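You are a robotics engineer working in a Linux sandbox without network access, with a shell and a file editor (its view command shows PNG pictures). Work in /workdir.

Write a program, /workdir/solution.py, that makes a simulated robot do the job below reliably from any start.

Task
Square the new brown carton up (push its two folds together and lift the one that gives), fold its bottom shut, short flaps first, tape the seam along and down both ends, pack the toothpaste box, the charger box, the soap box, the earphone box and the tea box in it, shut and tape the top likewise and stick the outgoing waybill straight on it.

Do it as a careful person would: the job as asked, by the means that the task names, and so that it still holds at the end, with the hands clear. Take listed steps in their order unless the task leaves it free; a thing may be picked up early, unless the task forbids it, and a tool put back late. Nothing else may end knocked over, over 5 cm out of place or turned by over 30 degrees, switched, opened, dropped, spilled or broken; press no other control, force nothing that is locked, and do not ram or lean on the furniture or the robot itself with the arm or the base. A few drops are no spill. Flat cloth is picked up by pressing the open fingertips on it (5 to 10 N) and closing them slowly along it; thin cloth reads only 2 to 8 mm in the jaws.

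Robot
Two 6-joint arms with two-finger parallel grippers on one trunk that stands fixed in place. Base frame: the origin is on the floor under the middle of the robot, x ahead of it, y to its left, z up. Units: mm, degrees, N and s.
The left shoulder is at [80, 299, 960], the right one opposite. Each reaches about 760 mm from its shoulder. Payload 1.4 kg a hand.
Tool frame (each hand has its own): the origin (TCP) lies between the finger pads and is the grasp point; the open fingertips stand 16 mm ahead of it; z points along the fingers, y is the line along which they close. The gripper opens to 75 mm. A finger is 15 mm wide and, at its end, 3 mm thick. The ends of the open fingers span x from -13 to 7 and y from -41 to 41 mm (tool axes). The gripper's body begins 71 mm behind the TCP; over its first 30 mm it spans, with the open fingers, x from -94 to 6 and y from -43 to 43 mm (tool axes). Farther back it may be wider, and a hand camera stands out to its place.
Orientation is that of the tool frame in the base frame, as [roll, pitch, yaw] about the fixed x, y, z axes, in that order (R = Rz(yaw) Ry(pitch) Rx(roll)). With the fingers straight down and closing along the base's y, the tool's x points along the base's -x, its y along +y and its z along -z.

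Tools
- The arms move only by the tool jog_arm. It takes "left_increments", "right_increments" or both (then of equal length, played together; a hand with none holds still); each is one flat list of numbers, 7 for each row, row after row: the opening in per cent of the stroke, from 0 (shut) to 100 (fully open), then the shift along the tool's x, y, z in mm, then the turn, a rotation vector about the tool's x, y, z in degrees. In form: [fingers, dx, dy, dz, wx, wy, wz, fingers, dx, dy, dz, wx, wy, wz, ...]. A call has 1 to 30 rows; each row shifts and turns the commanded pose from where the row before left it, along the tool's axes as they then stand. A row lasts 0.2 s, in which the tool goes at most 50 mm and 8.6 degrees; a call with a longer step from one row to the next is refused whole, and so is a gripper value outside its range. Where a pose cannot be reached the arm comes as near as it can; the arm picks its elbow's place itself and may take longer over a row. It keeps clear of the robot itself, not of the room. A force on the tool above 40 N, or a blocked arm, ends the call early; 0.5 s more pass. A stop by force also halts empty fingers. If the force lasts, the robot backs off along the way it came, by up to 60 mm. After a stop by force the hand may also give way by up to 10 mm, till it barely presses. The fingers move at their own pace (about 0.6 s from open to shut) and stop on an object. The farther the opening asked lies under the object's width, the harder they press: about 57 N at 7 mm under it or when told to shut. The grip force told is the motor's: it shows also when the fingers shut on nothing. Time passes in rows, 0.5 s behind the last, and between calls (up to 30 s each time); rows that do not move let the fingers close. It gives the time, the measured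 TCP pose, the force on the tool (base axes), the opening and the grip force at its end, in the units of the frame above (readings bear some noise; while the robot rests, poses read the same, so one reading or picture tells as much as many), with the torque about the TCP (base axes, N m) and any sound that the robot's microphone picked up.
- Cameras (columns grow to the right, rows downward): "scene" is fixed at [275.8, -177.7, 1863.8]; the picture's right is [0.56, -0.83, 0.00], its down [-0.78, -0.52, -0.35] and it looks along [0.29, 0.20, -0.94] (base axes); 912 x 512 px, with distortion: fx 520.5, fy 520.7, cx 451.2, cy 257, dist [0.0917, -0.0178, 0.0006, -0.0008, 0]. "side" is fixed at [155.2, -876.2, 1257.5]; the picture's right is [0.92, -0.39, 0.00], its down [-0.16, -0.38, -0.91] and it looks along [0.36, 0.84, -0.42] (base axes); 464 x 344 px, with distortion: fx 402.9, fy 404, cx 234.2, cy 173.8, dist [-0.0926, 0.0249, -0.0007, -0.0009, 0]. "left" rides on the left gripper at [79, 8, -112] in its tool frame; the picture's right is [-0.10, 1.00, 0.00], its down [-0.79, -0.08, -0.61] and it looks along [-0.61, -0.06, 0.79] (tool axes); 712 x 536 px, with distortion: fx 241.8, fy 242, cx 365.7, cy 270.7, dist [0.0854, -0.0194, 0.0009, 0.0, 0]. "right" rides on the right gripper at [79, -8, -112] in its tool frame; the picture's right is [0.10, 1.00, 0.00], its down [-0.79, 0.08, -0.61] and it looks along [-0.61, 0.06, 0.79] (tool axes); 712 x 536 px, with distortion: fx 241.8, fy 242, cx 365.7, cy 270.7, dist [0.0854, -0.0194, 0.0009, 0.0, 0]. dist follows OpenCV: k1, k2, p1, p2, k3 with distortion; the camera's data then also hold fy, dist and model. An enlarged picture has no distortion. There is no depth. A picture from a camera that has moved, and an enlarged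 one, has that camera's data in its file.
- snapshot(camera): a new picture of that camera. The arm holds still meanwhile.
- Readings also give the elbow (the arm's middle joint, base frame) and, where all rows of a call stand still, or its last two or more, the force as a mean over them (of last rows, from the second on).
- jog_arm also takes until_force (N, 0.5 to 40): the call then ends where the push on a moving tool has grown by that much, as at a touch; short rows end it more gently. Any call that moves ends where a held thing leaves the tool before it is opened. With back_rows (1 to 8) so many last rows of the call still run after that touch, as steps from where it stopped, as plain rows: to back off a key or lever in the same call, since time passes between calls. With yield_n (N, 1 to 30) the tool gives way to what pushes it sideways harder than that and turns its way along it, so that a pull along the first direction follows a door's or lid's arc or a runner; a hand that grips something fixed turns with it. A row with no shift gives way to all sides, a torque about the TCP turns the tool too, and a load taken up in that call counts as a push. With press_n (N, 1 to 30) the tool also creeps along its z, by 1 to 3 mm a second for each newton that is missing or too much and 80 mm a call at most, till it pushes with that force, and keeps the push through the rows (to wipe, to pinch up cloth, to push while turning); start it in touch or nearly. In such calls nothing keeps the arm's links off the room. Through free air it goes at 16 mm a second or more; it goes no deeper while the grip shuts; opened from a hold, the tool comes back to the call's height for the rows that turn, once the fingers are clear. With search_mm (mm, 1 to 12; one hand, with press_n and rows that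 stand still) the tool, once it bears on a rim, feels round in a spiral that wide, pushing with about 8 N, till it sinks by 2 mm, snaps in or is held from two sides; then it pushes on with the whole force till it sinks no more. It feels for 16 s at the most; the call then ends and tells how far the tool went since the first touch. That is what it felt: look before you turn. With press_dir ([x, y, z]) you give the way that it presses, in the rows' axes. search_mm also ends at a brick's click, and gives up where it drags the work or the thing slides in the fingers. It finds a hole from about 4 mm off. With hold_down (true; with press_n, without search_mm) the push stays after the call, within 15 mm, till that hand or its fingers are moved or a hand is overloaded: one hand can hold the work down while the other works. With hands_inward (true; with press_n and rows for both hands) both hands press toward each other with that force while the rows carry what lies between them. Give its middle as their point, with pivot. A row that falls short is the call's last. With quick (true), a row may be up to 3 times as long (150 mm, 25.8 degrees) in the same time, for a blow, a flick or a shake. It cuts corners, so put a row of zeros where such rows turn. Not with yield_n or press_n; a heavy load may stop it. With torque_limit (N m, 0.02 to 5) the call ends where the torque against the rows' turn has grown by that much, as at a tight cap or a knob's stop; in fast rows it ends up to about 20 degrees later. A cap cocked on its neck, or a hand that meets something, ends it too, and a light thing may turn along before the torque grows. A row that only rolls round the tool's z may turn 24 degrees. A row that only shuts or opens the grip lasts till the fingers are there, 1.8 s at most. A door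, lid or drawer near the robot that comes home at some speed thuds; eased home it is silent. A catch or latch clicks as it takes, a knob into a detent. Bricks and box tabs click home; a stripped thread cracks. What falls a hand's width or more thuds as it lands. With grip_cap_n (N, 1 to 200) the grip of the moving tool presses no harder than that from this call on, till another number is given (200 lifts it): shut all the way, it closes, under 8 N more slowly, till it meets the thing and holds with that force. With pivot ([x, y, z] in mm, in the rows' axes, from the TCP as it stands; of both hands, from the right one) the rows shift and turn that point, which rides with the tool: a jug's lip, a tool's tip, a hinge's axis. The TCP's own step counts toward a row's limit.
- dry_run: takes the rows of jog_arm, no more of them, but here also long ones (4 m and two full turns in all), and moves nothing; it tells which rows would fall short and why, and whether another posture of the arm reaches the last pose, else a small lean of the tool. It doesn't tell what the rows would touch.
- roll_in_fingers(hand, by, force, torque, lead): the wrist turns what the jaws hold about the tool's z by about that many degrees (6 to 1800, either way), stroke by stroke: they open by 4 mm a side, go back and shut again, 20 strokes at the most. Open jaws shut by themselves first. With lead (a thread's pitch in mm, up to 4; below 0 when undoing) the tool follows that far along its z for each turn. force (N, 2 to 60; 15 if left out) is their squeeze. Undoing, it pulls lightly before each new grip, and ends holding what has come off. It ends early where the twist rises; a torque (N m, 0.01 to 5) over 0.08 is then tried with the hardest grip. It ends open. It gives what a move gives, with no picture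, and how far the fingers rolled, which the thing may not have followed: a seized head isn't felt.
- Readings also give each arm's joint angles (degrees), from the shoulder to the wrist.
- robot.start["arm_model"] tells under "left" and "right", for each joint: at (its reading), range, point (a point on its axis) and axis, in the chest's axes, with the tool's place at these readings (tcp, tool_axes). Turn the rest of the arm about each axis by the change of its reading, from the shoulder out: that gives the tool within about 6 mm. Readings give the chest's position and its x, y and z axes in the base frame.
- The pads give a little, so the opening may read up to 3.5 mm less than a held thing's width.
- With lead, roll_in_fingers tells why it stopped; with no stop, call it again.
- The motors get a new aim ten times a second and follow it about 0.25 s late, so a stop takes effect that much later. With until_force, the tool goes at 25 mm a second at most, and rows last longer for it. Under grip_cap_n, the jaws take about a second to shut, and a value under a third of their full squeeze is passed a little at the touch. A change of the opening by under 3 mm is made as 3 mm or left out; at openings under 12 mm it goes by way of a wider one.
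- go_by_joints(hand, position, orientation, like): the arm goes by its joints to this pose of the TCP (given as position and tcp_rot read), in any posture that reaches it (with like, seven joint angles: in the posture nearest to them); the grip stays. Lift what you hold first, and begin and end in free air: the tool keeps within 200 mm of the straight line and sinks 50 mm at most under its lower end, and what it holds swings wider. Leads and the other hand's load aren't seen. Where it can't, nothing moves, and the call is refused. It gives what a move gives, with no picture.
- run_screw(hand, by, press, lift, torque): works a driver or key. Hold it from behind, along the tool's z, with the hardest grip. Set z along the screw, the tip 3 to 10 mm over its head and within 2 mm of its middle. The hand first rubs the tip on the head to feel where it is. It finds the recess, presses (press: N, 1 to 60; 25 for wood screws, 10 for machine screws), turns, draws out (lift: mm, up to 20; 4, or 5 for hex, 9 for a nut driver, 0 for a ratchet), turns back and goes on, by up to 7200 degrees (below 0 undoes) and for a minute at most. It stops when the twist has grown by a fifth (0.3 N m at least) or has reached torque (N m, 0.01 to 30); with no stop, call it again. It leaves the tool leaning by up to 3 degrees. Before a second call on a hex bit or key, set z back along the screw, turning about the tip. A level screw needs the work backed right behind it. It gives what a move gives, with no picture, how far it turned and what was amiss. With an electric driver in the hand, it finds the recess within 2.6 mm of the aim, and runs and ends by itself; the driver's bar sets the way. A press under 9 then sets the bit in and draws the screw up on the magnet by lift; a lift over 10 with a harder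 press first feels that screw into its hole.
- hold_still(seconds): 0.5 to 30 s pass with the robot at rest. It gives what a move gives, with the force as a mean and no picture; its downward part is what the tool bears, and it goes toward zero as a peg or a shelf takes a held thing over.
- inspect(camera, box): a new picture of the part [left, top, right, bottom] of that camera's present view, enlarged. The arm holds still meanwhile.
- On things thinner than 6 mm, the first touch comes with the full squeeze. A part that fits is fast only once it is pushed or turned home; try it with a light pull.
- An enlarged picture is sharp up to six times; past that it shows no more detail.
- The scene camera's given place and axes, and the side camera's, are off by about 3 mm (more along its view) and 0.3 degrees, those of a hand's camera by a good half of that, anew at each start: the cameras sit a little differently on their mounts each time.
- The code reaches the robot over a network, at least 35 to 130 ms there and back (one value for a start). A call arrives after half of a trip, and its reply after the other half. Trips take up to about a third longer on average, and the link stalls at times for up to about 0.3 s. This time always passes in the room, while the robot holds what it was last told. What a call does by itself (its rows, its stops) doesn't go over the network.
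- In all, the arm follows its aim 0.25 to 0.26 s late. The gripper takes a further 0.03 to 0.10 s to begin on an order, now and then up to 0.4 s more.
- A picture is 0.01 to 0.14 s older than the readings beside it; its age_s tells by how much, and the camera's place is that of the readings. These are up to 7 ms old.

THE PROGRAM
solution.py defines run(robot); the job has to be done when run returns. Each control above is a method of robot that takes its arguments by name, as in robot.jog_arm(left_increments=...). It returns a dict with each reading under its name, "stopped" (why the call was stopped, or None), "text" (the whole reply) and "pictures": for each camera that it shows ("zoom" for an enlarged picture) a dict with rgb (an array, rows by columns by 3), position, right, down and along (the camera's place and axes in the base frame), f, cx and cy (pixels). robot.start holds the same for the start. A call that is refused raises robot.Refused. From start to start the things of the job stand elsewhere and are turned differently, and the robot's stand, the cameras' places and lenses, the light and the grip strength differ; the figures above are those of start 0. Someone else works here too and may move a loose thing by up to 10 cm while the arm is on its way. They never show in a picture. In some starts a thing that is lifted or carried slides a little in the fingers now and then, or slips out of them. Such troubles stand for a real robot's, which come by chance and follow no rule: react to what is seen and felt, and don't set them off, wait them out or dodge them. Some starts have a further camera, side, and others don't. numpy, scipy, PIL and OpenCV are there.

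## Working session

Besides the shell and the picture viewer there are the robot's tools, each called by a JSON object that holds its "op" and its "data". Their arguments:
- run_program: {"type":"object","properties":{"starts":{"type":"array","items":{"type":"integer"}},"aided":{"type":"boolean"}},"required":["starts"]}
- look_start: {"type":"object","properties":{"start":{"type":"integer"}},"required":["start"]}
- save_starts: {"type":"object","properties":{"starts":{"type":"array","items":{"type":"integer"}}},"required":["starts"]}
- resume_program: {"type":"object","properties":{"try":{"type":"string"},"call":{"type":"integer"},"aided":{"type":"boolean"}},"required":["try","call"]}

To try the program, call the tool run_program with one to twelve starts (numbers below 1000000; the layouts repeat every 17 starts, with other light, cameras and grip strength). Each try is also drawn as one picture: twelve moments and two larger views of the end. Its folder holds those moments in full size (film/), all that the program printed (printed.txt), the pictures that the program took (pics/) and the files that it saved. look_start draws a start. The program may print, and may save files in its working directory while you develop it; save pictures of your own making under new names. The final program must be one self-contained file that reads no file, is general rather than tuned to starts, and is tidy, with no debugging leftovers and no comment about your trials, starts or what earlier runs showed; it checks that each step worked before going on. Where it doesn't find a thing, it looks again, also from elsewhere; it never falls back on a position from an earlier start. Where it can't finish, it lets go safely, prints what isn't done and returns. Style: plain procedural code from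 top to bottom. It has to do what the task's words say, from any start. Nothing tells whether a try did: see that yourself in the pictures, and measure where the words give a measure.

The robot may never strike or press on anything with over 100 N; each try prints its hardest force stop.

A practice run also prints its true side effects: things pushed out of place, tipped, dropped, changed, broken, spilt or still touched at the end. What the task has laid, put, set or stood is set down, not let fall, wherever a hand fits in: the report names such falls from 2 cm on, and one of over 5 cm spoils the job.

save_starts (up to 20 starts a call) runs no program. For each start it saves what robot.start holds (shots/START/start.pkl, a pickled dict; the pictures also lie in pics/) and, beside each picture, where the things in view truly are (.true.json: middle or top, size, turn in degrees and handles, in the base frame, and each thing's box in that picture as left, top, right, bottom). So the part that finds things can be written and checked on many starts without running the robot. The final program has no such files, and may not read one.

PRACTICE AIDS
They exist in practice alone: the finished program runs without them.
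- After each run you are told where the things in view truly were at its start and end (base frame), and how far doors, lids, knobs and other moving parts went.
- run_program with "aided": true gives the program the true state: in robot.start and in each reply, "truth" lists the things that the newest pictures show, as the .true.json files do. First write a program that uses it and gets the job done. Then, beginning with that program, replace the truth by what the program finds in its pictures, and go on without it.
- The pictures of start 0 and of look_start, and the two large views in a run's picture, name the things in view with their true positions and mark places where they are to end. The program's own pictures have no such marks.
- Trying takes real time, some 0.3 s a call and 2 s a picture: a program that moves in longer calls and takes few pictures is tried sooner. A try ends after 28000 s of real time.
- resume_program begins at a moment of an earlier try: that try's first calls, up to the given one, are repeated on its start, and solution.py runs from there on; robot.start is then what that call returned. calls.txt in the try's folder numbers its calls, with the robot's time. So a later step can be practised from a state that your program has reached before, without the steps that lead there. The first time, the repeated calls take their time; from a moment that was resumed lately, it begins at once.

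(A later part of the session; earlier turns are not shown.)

```bash
cd /workdir && ls runs | grep ^155 && wc -l src/*.py
```

```text
155_start1005
155_start1012
155_start1018
155_start1022
155_start1040
155_start1041
155_start1070
155_start1094
155_start1095
155_start1105
155_start1106
155_start1117
   108 src/a_base.py
   424 src/b_arm.py
    81 src/c_carton.py
    97 src/c_room.py
   163 src/d_see.py
   370 src/e_find.py
   300 src/g_open.py
   231 src/h_flaps.py
   135 src/i_pick.py
   195 src/j_tape.py
   172 src/k_pack.py
   198 src/l_label.py
    92 src/m_run.py
  2566 total
```

```bash
cd /workdir && cat runs/155_start1106/log.txt | head -150
```

```text
STEP 0 find the things
survey 0.6 0.6 0.56 0.53 0.51 0.55 0.53
saved s1 at 82.4
STEP 1 lay the tape gun ready
take the gun 12 40
turn the gun 15 3241
  near gun 0.68 [-2. -6.] 0
take the gun 12 40
  near gun 0.4 [  9. -16.] 10
again pick
  near gun 0.68 [-2.  2.] -1
take the gun 12 40
  near gun 0.4 [ 10. -15.] 9
  gap 21.8 [ 2.2 -1.1  0.9]
saved s2 at 135.5
STEP 2 make room for the carton
saved s3 at 135.5
STEP 3 square the carton up
lay the carton 70 [375  10  90]
press on the carton 26 40
press on the carton 25 28
  outline 160 1.0
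dragged th 2.0 [505  60 756] az 80 xz 0 Z [-99  17   0] fl [0 0 0 0] [ 6  4 -1] [5 3 5] give 59 88
dragged th 2.0 [470  47 756] az 84 xz 0 Z [-99  11   0] fl [0 0 0 0] [ 0  2 -1] [1 0 5] give 56 85
dragged th 2.0 [438  35 756] az 87 xz 0 Z [-100    6    0] fl [0 0 0 0] [-1  1 -1] [ 0 -1  5] give 54 82
dragged th 2.0 [408  25 756] az 90 xz 0 Z [-100    0    0] fl [0 0 0 0] [-1  2 -1] [ 1 -1  5] give 52 81
dragged th 2.0 [376  14 756] az 93 xz 0 Z [-100   -5    0] fl [0 0 0 0] [-1  2 -1] [ 0 -1  4] give 49 78
  found [383.  12.] 93.1 2.0 [0. 0. 0. 0. 0. 0. 0. 0.] 1.0
rest th 2.0 [376  14 756] az 93 xz 0 Z [-100   -5    0] fl [0 0 0 0] [1 1 2] [ 1  2 -1] give 2 5
reach the left fold 27 (0, 0)
reach the right fold 27 (0, 0)
  outline 160 1.0
  touch {'left': np.float64(4.2), 'right': np.float64(-0.0)}
left up th 9.7 [376  11 771] az 93 xz 14 Z [-100   -6    0] fl [0 0 0 0] [ -5 -12   7] [ 1  5 -1] give 64 74
right up 13 th 28.2 [375  18 790] az 95 xz 4 Z [-100   -8    0] fl [0 0 0 0] [-10 -11   2] [5 8 6] give 41 71
open th 109.3 [374  43 839] az 93 xz 8 Z [-100   -6   -1] fl [0 0 0 0] [-5 -8  2] [ 0 18  2] give 13 10
  found [383. -17.] 93.7 52.0 [0. 0. 0. 0. 0. 0. 0. 0.] 1.0
rest th 51.0 [377 -16 812] az 94 xz -0 Z [-100   -6    0] fl [0 0 0 0] [ 1  2 -1] [1 1 0] give 5 7
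reach the left fold 39 0
reach the right fold 42 32
  outline 160 1.0
  touch {'left': np.float64(3.8)}
square th 106.0 [374  46 828] az 94 xz 2 Z [-100   -8    0] fl [0 0 0 0] [-1  0 -4] [1 6 6] give 11 38
over th 135.0 [379  98 806] az 94 xz -0 Z [-100   -7    0] fl [0 0 0 0] [ 2 -2  0] [ 8 -2 12] give 5 32
  found [382.  40.] 93.6 78.7 [0. 0. 0. 0. 0. 0. 0. 0.] 1.0
rest th 83.8 [377  34 828] az 93 xz -0 Z [-100   -6    0] fl [0 0 0 0] [ 1 -2 -1] [1 1 1] give 4 5
saved s4 at 245.1
STEP 4 stand it bottom up
pinch the flap 15 (0, -1, 0)
  outline 160 1.0
pinched 2.8 th 80.9 [377  30 828] az 93 xz -0 Z [-100   -5    1] fl [  0   0   1 -10] [ 0 -2 -1] [ 0 -9 13] give 4 21
up th 82.1 [368 -86 908] az 141 xz 5 Z [-14 -25  96] fl [ 0  0  1 -1] [ 0 -2 -1] [-9 -4 -7] give 4 1
down th 77.9 [405 -56 884] az 142 xz 1 Z [ -4  -8 100] fl [ 0  0  1 11] [ 0 -2 -1] [ 2 -4  7] give 4 7
  found [406. -68.] 139.0 76.5 [0. 0. 0. 0. 0. 0. 0. 0.] 0.99
rest th 77.2 [400 -67 876] az 139 xz -0 Z [  0   0 100] fl [ 0  0  1 11] [ 0 -1 -1] [1 1 1] give 4 7
saved s5 at 277.5
STEP 5 fold the left bottom flap
pinch a flap 10 31
pinch a flap 26 37
  outline 160 1.0
pinched th 77.1 [401 -67 877] az 139 xz -0 Z [  0   0 100] fl [2 0 1 1] [-3  3  0] [2 0 3] give 5 6
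twisted th 100.9 [404 -71 877] az 140 xz 0 Z [  0   0 100] fl [0 1 1 1] [ 0 -3  0] [ 5 -2  2] give 6 9
twisted th 91.1 [402 -70 877] az 139 xz 0 Z [  0   0 100] fl [1 0 1 1] [-2  0  0] [ 2 -1  3] give 5 4
  found [408. -71.] 138.3 91.2 [0. 0. 0. 0. 0. 0. 0. 0.] 1.0
rest th 91.1 [402 -70 876] az 138 xz -0 Z [  0   0 100] fl [1 0 1 1] [-1  0 -1] [-1  0  2] give 3 6
fold a flap 11 (np.int64(76), np.int64(45))
   apart [9, 26, 14]
  outline 160 1.0
pinched 2.6 th 90.9 [402 -70 877] az 138 xz -0 Z [  0   0 100] fl [1 0 1 1] [-1  0 -1] [-1  1  0] give 5 6
braced th 89.8 [399 -70 876] az 138 xz -0 Z [  0   0 100] fl [ 1 17  1  1] [-1  0 -2] [-3 -1 -2] give 4 31
flap 0 36 th 89.5 [399 -70 877] az 139 xz 0 Z [  0   0 100] fl [46 17  1  1] [-1 -1 -8] [-4  2 -3] give 34 58
flap 0 49 th 89.9 [400 -70 876] az 139 xz 0 Z [  0   0 100] fl [55 14  1  1] [-4  2 -4] [-3  2 -3] give 27 51
flap 0 62 th 90.0 [401 -69 876] az 139 xz -0 Z [  0   0 100] fl [65 11  1  1] [-5  4  0] [-2  2 -3] give 19 44
flap 0 75 th 90.2 [401 -69 876] az 139 xz -0 Z [  0   0 100] fl [82  8  1  1] [-4  4 -3] [ 0  0 -3] give 17 38
flap 0 88 th 90.4 [401 -69 876] az 139 xz -0 Z [  0   0 100] fl [101   7   1   1] [-6  5 -7] [ 0 -2 -2] give 17 33
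flap 0 101 th 90.4 [401 -69 876] az 139 xz -0 Z [  0   0 100] fl [111   7   1   1] [-2  2 -4] [ 1 -3 -2] give 22 30
flap 0 114 th 90.3 [401 -69 876] az 139 xz -0 Z [  0   0 100] fl [122   7   1   1] [-2  2 -3] [ 2 -3 -2] give 26 30
flap 0 127 th 90.2 [401 -69 876] az 139 xz -0 Z [  0   0 100] fl [135   6   1   1] [-4  4 -2] [ 2 -3 -2] give 24 30
flap 0 140 th 89.6 [401 -69 877] az 139 xz 0 Z [  0   0 100] fl [148   6   1   1] [-4  4 -1] [ 3 -3 -2] give 24 32
flap 0 146 th 89.3 [401 -69 877] az 139 xz 0 Z [  0   0 100] fl [151   6   1   1] [-3  2  0] [ 3 -3 -2] give 23 32
  found [406. -70.] 138.9 89.7 [90.  0.  0.  0.  0.  0.  0.  0.] 0.99
rest th 88.7 [401 -69 876] az 139 xz -0 Z [  0   0 100] fl [92  5  1  1] [ 0  0 -1] [1 2 2] give 4 8
saved s6 at 373.0
STEP 6 fold the right bottom flap
fold a flap 14 (np.int64(66), np.int64(10))
   apart [12, 24, 20]
  outline 160 1.0
pinched 2.6 th 88.6 [401 -68 877] az 139 xz -0 Z [  0   0 100] fl [92  5  1  0] [-1 -1 -1] [0 1 0] give 5 6
braced th 88.6 [401 -68 876] az 139 xz -0 Z [  0   0 100] fl [92  5  1  0] [-1  0 -2] [0 1 0] give 35 6
flap 1 36 th 87.4 [395 -70 876] az 138 xz -0 Z [  0   0 100] fl [92 48  1  0] [-2 -4 -1] [-15   0 -12] give 13 34
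flap 1 49 th 87.4 [395 -69 876] az 138 xz -0 Z [  0   0 100] fl [92 52  1  0] [-1 -2 -1] [-8 -5 -4] give 12 29
flap 1 62 th 87.4 [396 -68 876] az 138 xz -0 Z [  0   0 100] fl [92 68  1  0] [ 0  0 -2] [-5 -3 -5] give 16 18
flap 1 75 th 87.4 [399 -66 876] az 138 xz -0 Z [  0   0 100] fl [92 74  0  0] [ 1  1 -2] [ 0 -3  2] give 24 18
flap 1 88 th 87.4 [401 -66 876] az 139 xz -0 Z [  0   0 100] fl [92 89  0  0] [ 0  1 -2] [ 2 -2  2] give 34 16
flap 1 101 th 87.4 [402 -66 876] az 139 xz -0 Z [  0   0 100] fl [ 92 109   0   0] [ 1  2 -2] [ 6 -4 -1] give 44 18
flap 1 114 th 92.4 [407 -70 876] az 140 xz -0 Z [  0   0 100] fl [ 92 122   0   0] [ 0  2 -3] [12 -3 -1] give 53 16
flap 1 114 th 92.4 [407 -70 876] az 140 xz -0 Z [  0   0 100] fl [ 92 123   0   0] [ 0  2 -3] [ 9 -1 -3] give 53 12
flap 1 127 th 92.4 [407 -70 876] az 140 xz -0 Z [  0   0 100] fl [ 92 125   0   0] [-1  2 -4] [ 9 -1  8] give 60 15
flap 1 127 th 92.4 [407 -70 876] az 140 xz -0 Z [  0   0 100] fl [ 92 128   0   0] [-1  2 -4] [ 5 -1  3] give 59 14
flap 1 140 th 92.4 [407 -70 876] az 140 xz -0 Z [  0   0 100] fl [ 92 142   0   0] [-1  2 -4] [ 3 -2  0] give 66 18
cut short: 8 stopped in row 1 (left hand): the arm was blocked; the commanded pose is now the measured one
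again: stopped in row 1 (left hand): the arm was blocked; the commanded pose is now the measured one
cut short: 11 ['left hand out of reach, approached as far as the arm can: row 12 (row 12: joint 4 at its end (1 is at the shoulder); short by 17.0 mm and 4.0 degrees)']
  found [ 461. -106.] 144.9 90.9 [90.  0.  0.  0.  0.  0.  0.  0.] 0.87
rest th 90.3 [ 454 -105  876] az 145 xz 0 Z [  1   0 100] fl [92 80  0  0] [ 0 -1  0] [ 1 -1 -4] give 3 7
fold a flap 13 (np.int64(35), np.int64(8))
   apart [11, 21, 13]
  outline 160 0.9
pinched 2.6 th 90.3 [ 455 -105  876] az 145 xz -0 Z [  0   0 100] fl [92 80  0  0] [-1  0  1] [-2  0 -5] give 9 6
braced th 90.3 [ 454 -104  876] az 145 xz -0 Z [  0   0 100] fl [92 80  0  0] [-2  1 -1] [-2  0 -5] give 37 6
flap 1 36 th 88.9 [ 456 -106  876] az 145 xz -0 Z [  0   0 100] fl [92 80  0  0] [ 1 -1  0] [-46  16 -22] give 11 9
flap 1 49 th 88.9 [ 456 -106  876] az 145 xz -0 Z [  0   0 100] fl [92 80  0  0] [ 1 -1  0] [ -8   7 -14] give 14 6
flap 1 62 th 88.9 [ 456 -106  876] az 145 xz -0 Z [  0   0 100] fl [92 80  0  0] [ 1 -1  0] [ 6 -3 -1] give 20 7
flap 1 75 th 88.9 [ 455 -106  876] az 145 xz -0 Z [  0   0 100] fl [92 80  0  0] [ 1 -1 -1] [13 -9 -2] give 29 7
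flap 1 75 th 88.9 [ 456 -106  876] az 145 xz -0 Z [  0   0 100] fl [92 80  0  0] [ 1 -1  0] [10 -7 -3] give 30 11
flap 1 75 th 87.9 [ 454 -105  876] az 145 xz -0 Z [  0   0 100] fl [92 85  0  0] [ 1 -1  0] [ 6 -4 -6] give 30 14
flap 1 88 th 87.8 [ 454 -105  877] az 145 xz -1 Z [  0   1 100] fl [92 92  0  0] [ 0  0 -1] [ 5 -5  2] give 40 8
flap 1 101 th 87.7 [ 454 -104  877] az 145 xz -1 Z [ -1   0 100] fl [92 96  0  0] [ 0  1 -1] [ 9 -4  9] give 49 9
flap 1 101 th 87.5 [ 454 -104  877] az 145 xz -1 Z [  0   1 100] fl [ 92 101   0   0] [-1  0 -1] [ 9 -3  6] give 49 14
flap 1 101 th 87.5 [ 454 -104  877] az 145 xz -1 Z [  0   1 100] fl [ 92 105   0   0] [-1  0 -1] [ 8 -2  3] give 48 18
flap 1 114 th 87.5 [ 454 -104  877] az 145 xz -1 Z [  0   1 100] fl [ 92 118   0   0] [-1  1 -1] [ 9 -5  3] give 57 19
flap 1 114 th 87.5 [ 454 -104  877] az 145 xz -1 Z [ -1   1 100] fl [ 92 123   0   0] [-1  1 -1] [ 7 -3 -1] give 57 19
flap 1 127 th 88.0 [ 454 -104  876] az 145 xz -0 Z [  0   0 100] fl [ 92 130   0   0] [-2  2 -2] [ 5 -3  2] give 63 15
flap 1 140 th 90.8 [ 458 -104  876] az 146 xz -0 Z [  0   0 100] fl [ 92 139   0   0] [-3  3 -3] [ 7 -3  6] give 69 10
cut short: 8 stopped in row 1 (left hand): the arm was blocked; the commanded pose is now the measured one
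again: stopped in row 1 (left hand): the arm was blocked; the commanded pose is now the measured one
cut short: 9 ['left hand out of reach, approached as far as the arm can: row 12 (row 12: joint 4 at its end (1 is at the shoulder); short by 9.0 mm and 2.0 degrees)']
  found [ 475. -112.] 144.5 90.2 [90.  0.  0.  0.  0.  0.  0.  0.] 0.82
rest th 89.9 [ 469 -111  875] az 145 xz 0 Z [  1   0 100] fl [92 81  0  0] [ 0 -1  1] [-1  1 -1] give 3 6
fold a flap 15 (np.int64(19), np.int64(4))
   apart [18, 15, 13]
  outline 160 0.89
pinched 2.6 th 89.7 [ 470 -109  876] az 145 xz -0 Z [  0   0 100] fl [92 81  0  0] [-1 -1 -1] [1 0 1] give 6 5
braced th 89.7 [ 470 -109  876] az 145 xz -0 Z [  0   0 100] fl [92 81  0  0] [-1 -1 -2] [1 0 1] give 49 5
flap 1 36 th 88.2 [ 471 -110  877] az 145 xz -1 Z [ -1   0 100] fl [92 81  0  1] [ 2 -2 -2] [-40  15 -23] give 20 6
flap 1 49 th 88.2 [ 471 -110  877] az 145 xz -1 Z [ -1   0 100] fl [92 81  0  1] [ 1 -2 -2] [-12   6 -17] give 26 8
flap 1 62 th 88.2 [ 471 -110  877] az 145 xz -1 Z [ -1   0 100] fl [92 81  0  1] [ 2 -2 -2] [ 7 -5 -1] give 33 5
flap 1 75 th 88.2 [ 471 -110  877] az 145 xz -1 Z [ -1   0 100] fl [92 82  0  1] [ 1 -2 -2] [10 -9 -3] give 42 2
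flap 1 75 th 88.1 [ 470 -110  877] az 145 xz -1 Z [ -1   0 100] fl [92 81  0  1] [ 1 -2 -2] [ 6 -6 -2] give 42 5
flap 1 88 th 88.1 [ 470 -110  877] az 145 xz -1 Z [ -1   1 100] fl [92 97  0  1] [ 0  0 -2] [ 8 -7 -2] give 51 8
flap 1 88 th 88.0 [ 470 -110  877] az 145 xz -1 Z [ -1   1 100] fl [92 97  0  1] [ 0  0 -2] [ 7 -5 -1] give 51 11
flap 1 101 th 87.6 [ 470 -109  878] az 145 xz -2 Z [ -1   1 100] fl [ 92 101   0   1] [-1  0 -3] [ 9 -3  9] give 60 5
flap 1 101 th 87.6 [ 470 -109  878] az 145 xz -2 Z [ -1   1 100] fl [ 92 102   0   1] [-1  0 -3] [ 9 -3  8] give 60 12
flap 1 101 th 87.5 [ 470 -109  878] az 145 xz -2 Z [ -1   1 100] fl [ 92 110   0   1] [ 0  1 -3] [ 6 -2  0] give 59 12
flap 1 114 th 87.5 [ 470 -108  878] az 145 xz -2 Z [ -1   1 100] fl [ 92 123   0   1] [-1  1 -3] [ 7 -4  0] give 67 10
flap 1 127 th 87.5 [ 470 -108  878] az 145 xz -2 Z [ -1   1 100] fl [ 92 131   0   1] [-1  1 -4] [ 6 -2  4] give 74 10
cut short: 12 stopped in row 1 (left hand): the arm was blocked; the commanded pose is now the measured one
again: stopped in row 1 (left hand): the arm was blocked; the commanded pose is now the measured one
cut short: 5 ['left hand out of reach, approached as far as the arm can: row 13 (row 13: joint 4 at its end (1 is at the shoulder); short by 6.0 mm and 1.0 degrees)']
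  found [ 492. -118.] 145.0 91.1 [90.  0.  0.  0.  0.  0.  0.  0.] 0.88
```

```bash
cd /workdir && cat src/h_flaps.py
```

```text
# ---------------------------------------------------------------- folding the flaps
# A style of folding is the hand's rotation and the point of it that pushes.

FLEX = 0.7      # mm by which fingers and card give for each N, unseen by the motors
FOLDER = ('left', 'right', 'right', 'left')
PUSH_SPOTS = ((0, 58), (-8, 58), (-10, 58), (0, 58))
OVERBENT = 146


def touching(k, style, fold, force=0):
    """The pose in which the hand rests on a flap that is folded thus, and its push."""
    box = STATE['carton']
    frame = box['pose'] @ flap_frame(k, fold, box['corner'])
    return on_face(frame @ shift(0, -FLEX * force), style[0], PUSH_SPOTS[k], style[1]), -force * frame[:3, 1]


def on_flap(k, style, fold, force=0):
    T, push = touching(k, style, fold, force)
    return eased(FOLDER[k], T, style[1]), push


def folding_ways(k, last):
    """The styles in which a flap can be folded this far, the folds and poses that they pass, and their scores.

    Past square the shut fingers push. Otherwise the upper one of the open fingers does, and the lower one ends on the wall.
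    """
    box, hand = STATE['carton'], FOLDER[k]
    wall = (box['pose'] @ wall_frame(k))[:3, :3]
    if last == OVERBENT:
        styles = [(lean(heading(-wall[:, 1]), tilt, spin + half), TIP)
                  for tilt in range(-20, 41, 10) for spin in range(-30, 31, 10) for half in (0, 180)]
    else:
        styles = [(wall @ rot(X, -tilt) @ rot(Y, slant) @ axes(-Z, flip * Y), TIP - 39 * flip * Y)
                  for tilt in (32, 38) for slant in range(-40, 41, 10) for flip in (1, -1)]
    folds, gap = [-22, 20, *np.arange(last, 45, -20)[::-1]], 75 * (last != OVERBENT)
    ways = np.array([eased(hand, [touching(k, style, fold)[0] for fold in folds], style[1]) for style in styles])
    states = [surroundings('carton') + panels(with_folds(box, [k], max(fold, 0))) for fold in folds]
    if k == 1 and gap:
        states[-1] += [panels(with_folds(box, [3], fold))[7] for fold in (30, 60)]
    scores = [rate(hand, ways[:, j:j + 1], state, gap) for j, state in enumerate(states)]
    return styles, folds, ways, np.min(scores + [clearance(hand, posture(hand, ways[:, -1]), panels(box)[k:k + 1], 0) + 12], 0)


def pinching(held, grip, bend):
    return STATE['carton']['pose'] @ flap_frame(held, bend) @ grip


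def brace(k, fold):
    """The unbraced carton would shear under the first push; leaning the pinched flap in presses its free end on the table."""
    return np.interp(fold, (30, 80), (18, 8)) * (k == 0)


def beside(hand, ways, others):
    """A score for how far each way stays from the other arm; a soft arm is told to go well beyond where it stands."""
    gaps = np.min([clearance(hand, q, [], 40, None, other) for q, other in zip(posture(hand, ways).transpose(1, 0, 2), others)], 0)
    return np.minimum(gaps, gaps / 3)


def overall(*scores):
    """The least of these scores, with a little regard for the others."""
    scores = np.minimum(25, np.broadcast_arrays(*scores))
    return scores.min(0) + scores.sum(0) / 20


def push_flap(k, style, last, anchor):
    """Folds a flap step by step, going on only when the fingers have caught up. anchor gives the other hand's station."""
    hand, fold, stalls = FOLDER[k], 36, 0
    ARM[hand]['point'] = style[1]
    follow(10, **{hand: on_flap(k, style, 0)})
    for _ in range(26):
        push = on_flap(k, style, fold, 7.5 + 1.5 * (k > 1))
        follow(12, **{hand: push, other_hand(hand): anchor(fold, push[1] * [1, 1, 0])})
        report('flap %d %d' % (k, fold))
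        _, lag, out = (off_aim(hand) - off_aim(other_hand(hand)) * [1, 1, 0]) @ (STATE['carton']['pose'] @ flap_frame(k, fold))[:3, :3]
        leeway = 4 * stalls if fold > 130 else max(stalls - 3, 0)
        caught_up = lag < 6 + 3 * (fold == 88) + leeway and out > -10 - leeway
        if caught_up and fold == last:
            STATE['carton'] = with_folds(STATE['carton'], [k], 90)
            return
        trim(hand, gain=0.7)
        trim(other_hand(hand), Z, 0.6, turning=False)
        fold, stalls = min(last, fold + 13 * caught_up), stalls * (fold > 130) if caught_up else stalls + 1
    fail('a flap does not fold')


def flap_grips(s):
    return [pose([s, BOARD / 2, 56], rot(Y, slant) @ axes(-Z, flip * Y)) for slant in range(-70, 71, 5) for flip in (1, -1)]


def check_pinch(hand):
    if not 1 < finger_gap(hand) < 7:
        fail('the flap is not between the fingers')


def true_up(within, **held):
    """Pinches these flaps of the standing carton, twists it square if it has sagged, and slides it to the work site if it has strayed."""
    for _ in range(3):
        box, ways = STATE['carton'], {}
        sagged, strayed = len(held) == 2 and box['corner'] < 85.5, np.abs(site_of(box) - work_site()) @ [1, 1, 2] > within
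        if not sagged and not strayed:
            return
        goal = moved(box, work_site(), 1.05 * strayed, 0, 0)['pose']
        stations = ((box['pose'], box['corner']), (box['pose'], 102 if sagged else 90), (goal, 90))
        for hand, k in held.items():
            tries = np.array([[T @ flap_frame(k, 0, corner) @ grip for T, corner in stations] for grip in flap_grips(0)])
            tries = np.concatenate([lifted(hand, 45, tries[:, :1]), tries, lifted(hand, 45, tries[:, 2:])], 1)
            others = [panels(box)[4 + j] for j in (2, 3) if j != k]
            scores = overall(rate(hand, tries, surroundings('carton'), 45), rate(hand, tries[:, :2], others, 45), 5 + 20 * tries[:, 1, 2, 2] ** 2)
            ways[hand] = choose('pinch a flap', tries, scores)
        bring({hand: way[0] for hand, way in ways.items()}, 60)
        if carton_moved():
            continue
        follow(12, **{hand: way[1] for hand, way in ways.items()})
        settle(*held)
        fingers(5, **dict.fromkeys(held, 0))
        report('pinched')
        for k in (2, 3):
            follow(8, 3, **{hand: way[k] for hand, way in ways.items()})
            report('twisted')
            wait(5 if k == 2 and sagged else 0.5)
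        fingers(4, **dict.fromkeys(held, 40))
        follow(15, **{hand: way[4] for hand, way in ways.items()})
        STATE['carton'] = {**box, 'pose': goal, 'corner': 88}
        withdraw(corner=6)
    if STATE['carton']['corner'] < 83:
        fail('the carton does not stay square')


def fold_pinching(k, last, held, s, lock=0):
    """Folds a flap while the other hand holds the light carton by a standing flap, which it then bends in by `lock` over it."""
    box, hand = STATE['carton'], FOLDER[k]
    holder = other_hand(hand)
    styles, folds, ways, scores = folding_ways(k, last)
    grips = flap_grips(s)
    standing = box['pose'] @ flap_frame(held, box['flaps'][held], box['corner'])
    free = surroundings('carton') + [panels(box)[4 + j] for j in range(4) if j != held]
    grip_scores = overall(rate(holder, [[lifted(holder, 45, standing @ grip), standing @ grip] for grip in grips], free, 45),
                          rate(holder, [[pinching(held, grip, bend) for bend in (brace(k, 0), lock / 2, lock)] for grip in grips], free, 4),
                          [40 * abs(grip[2, 2]) - 8 for grip in grips])
    pairs = [(i, j) for j in np.flatnonzero(grip_scores > -2) for i in np.argsort(-scores)[:25]]
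    gaps = {j: beside(hand, ways, [as_obstacle(holder, posture(holder, pinching(held, grips[j], brace(k, fold) + lock * (fold == last))), 20)
                                   for fold in folds]) for j in {j for _, j in pairs}}
    i, j = choose('fold a flap', pairs, [overall(scores[i], grip_scores[j], gaps[j][i]) for i, j in pairs])
    debug('   apart', [round(scores[i]), round(grip_scores[j]), round(gaps[j][i])])
    style, grip = styles[i], grips[j]
    bring({hand: ways[i][0], holder: lifted(holder, 45, standing @ grip)}, {hand: 100 * (last != OVERBENT), holder: 60})
    if carton_moved():
        return fold_pinching(k, last, held, s, lock)
    follow(12, **{holder: standing @ grip})
    settle(holder)
    fingers(5, **{holder: 0})
    report('pinched %.1f' % finger_gap(holder))
    check_pinch(holder)
    follow(8, 4, **{holder: (pinching(held, grip, brace(k, 0)), -5 * Z)})
    report('braced')
    STATE['carton'] = {**box, 'corner': 90}
    push_flap(k, style, last, lambda fold, push: (pinching(held, grip, brace(k, fold)), -push - 5 * Z))
    if lock:
        for bend in np.linspace(0, lock, 4)[1:]:
            follow(8, 3, **{holder: (pinching(held, grip, bend), -8 * Z)})
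            trim(holder, Z, 0.6, turning=False)
            report('lock')
    pinch = pinching(held, grip, brace(k, last) + 0.55 * lock)
    if k < 2:
        wait(12)
        relax(hand)
        follow(12, 3, **{hand: off_flap(k, style, last), holder: pinch})
    relax(holder)
    follow(**{holder: pinch})
    fingers(4, **{holder: 30})
    follow(15, **{holder: [pinch @ shift(z=-35), lifted(holder, 25, pinch @ shift(z=-35))]})
    STATE['carton'] = with_folds(STATE['carton'], [held], 0.55 * lock)
    return style


def fold_pressing(k):
    """Folds a long flap and stays on it, while the other hand holds the carton where it has just folded one."""
    hand = FOLDER[k]
    styles, folds, ways, scores = folding_ways(k, 88)
    gaps = beside(hand, ways, [other_arm(hand)] * len(folds))
    i = choose('fold a flap', range(len(styles)), overall(scores, gaps))
    debug('   apart', [round(scores[i]), round(gaps[i])])
    travel(hand, ways[i][0], surroundings(), 100)
    settle(hand)
    pressing = ARM[other_hand(hand)]['aim']
    push_flap(k, styles[i], 88, lambda fold, push: (pressing, -push - 11 * Z))
    return styles[i]


def off_flap(k, style, last):
    """The stations by which the fingers let a flap spring back and leave it."""
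    return [on_flap(k, style, last - 25, 4), on_flap(k, style, 0.55 * last), lifted(FOLDER[k], 35, on_flap(k, style, 0.3 * last)[0])]


def withdraw(flaps=(), corner=1.0):
    for hand in HANDS:
        ARM[hand]['point'] = TIP
        park(hand)
    find_carton(flaps, corner)
    report('rest')


def fold_left_flap():
    """A short flap is bent far in, so that it stays down."""
    if STATE['carton']['flaps'][0] < 45:
        true_up(60, left=0, right=1)
    fold_pinching(0, OVERBENT, 1, 0)
    withdraw()


def fold_right_flap(packed):
    """Over the boxes there is no room to bend it far in; there the far long flap is leaned on it."""
    fold_pinching(1, 92 if packed else OVERBENT, 3, -85, 62 * packed)
    withdraw((3,))


def fold_long_flaps():
    """A carton that has crept too near for the gun to get round it is slid back first."""
    if site_of(STATE['carton'])[0] < work_site()[0] - 27:
        true_up(25, right=2)
    far = fold_pinching(3, 88, 2, -25)
    near = fold_pressing(2)
    follow(left=on_flap(3, far, 88, 12), right=on_flap(2, near, 88, 12))
    wait(10)
    for hand in HANDS:
        relax(hand)
    follow(12, left=off_flap(3, far, 90), right=off_flap(2, near, 90))
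    STATE['carton'] = with_folds(STATE['carton'], (2, 3), 53)
    withdraw((2, 3))
```

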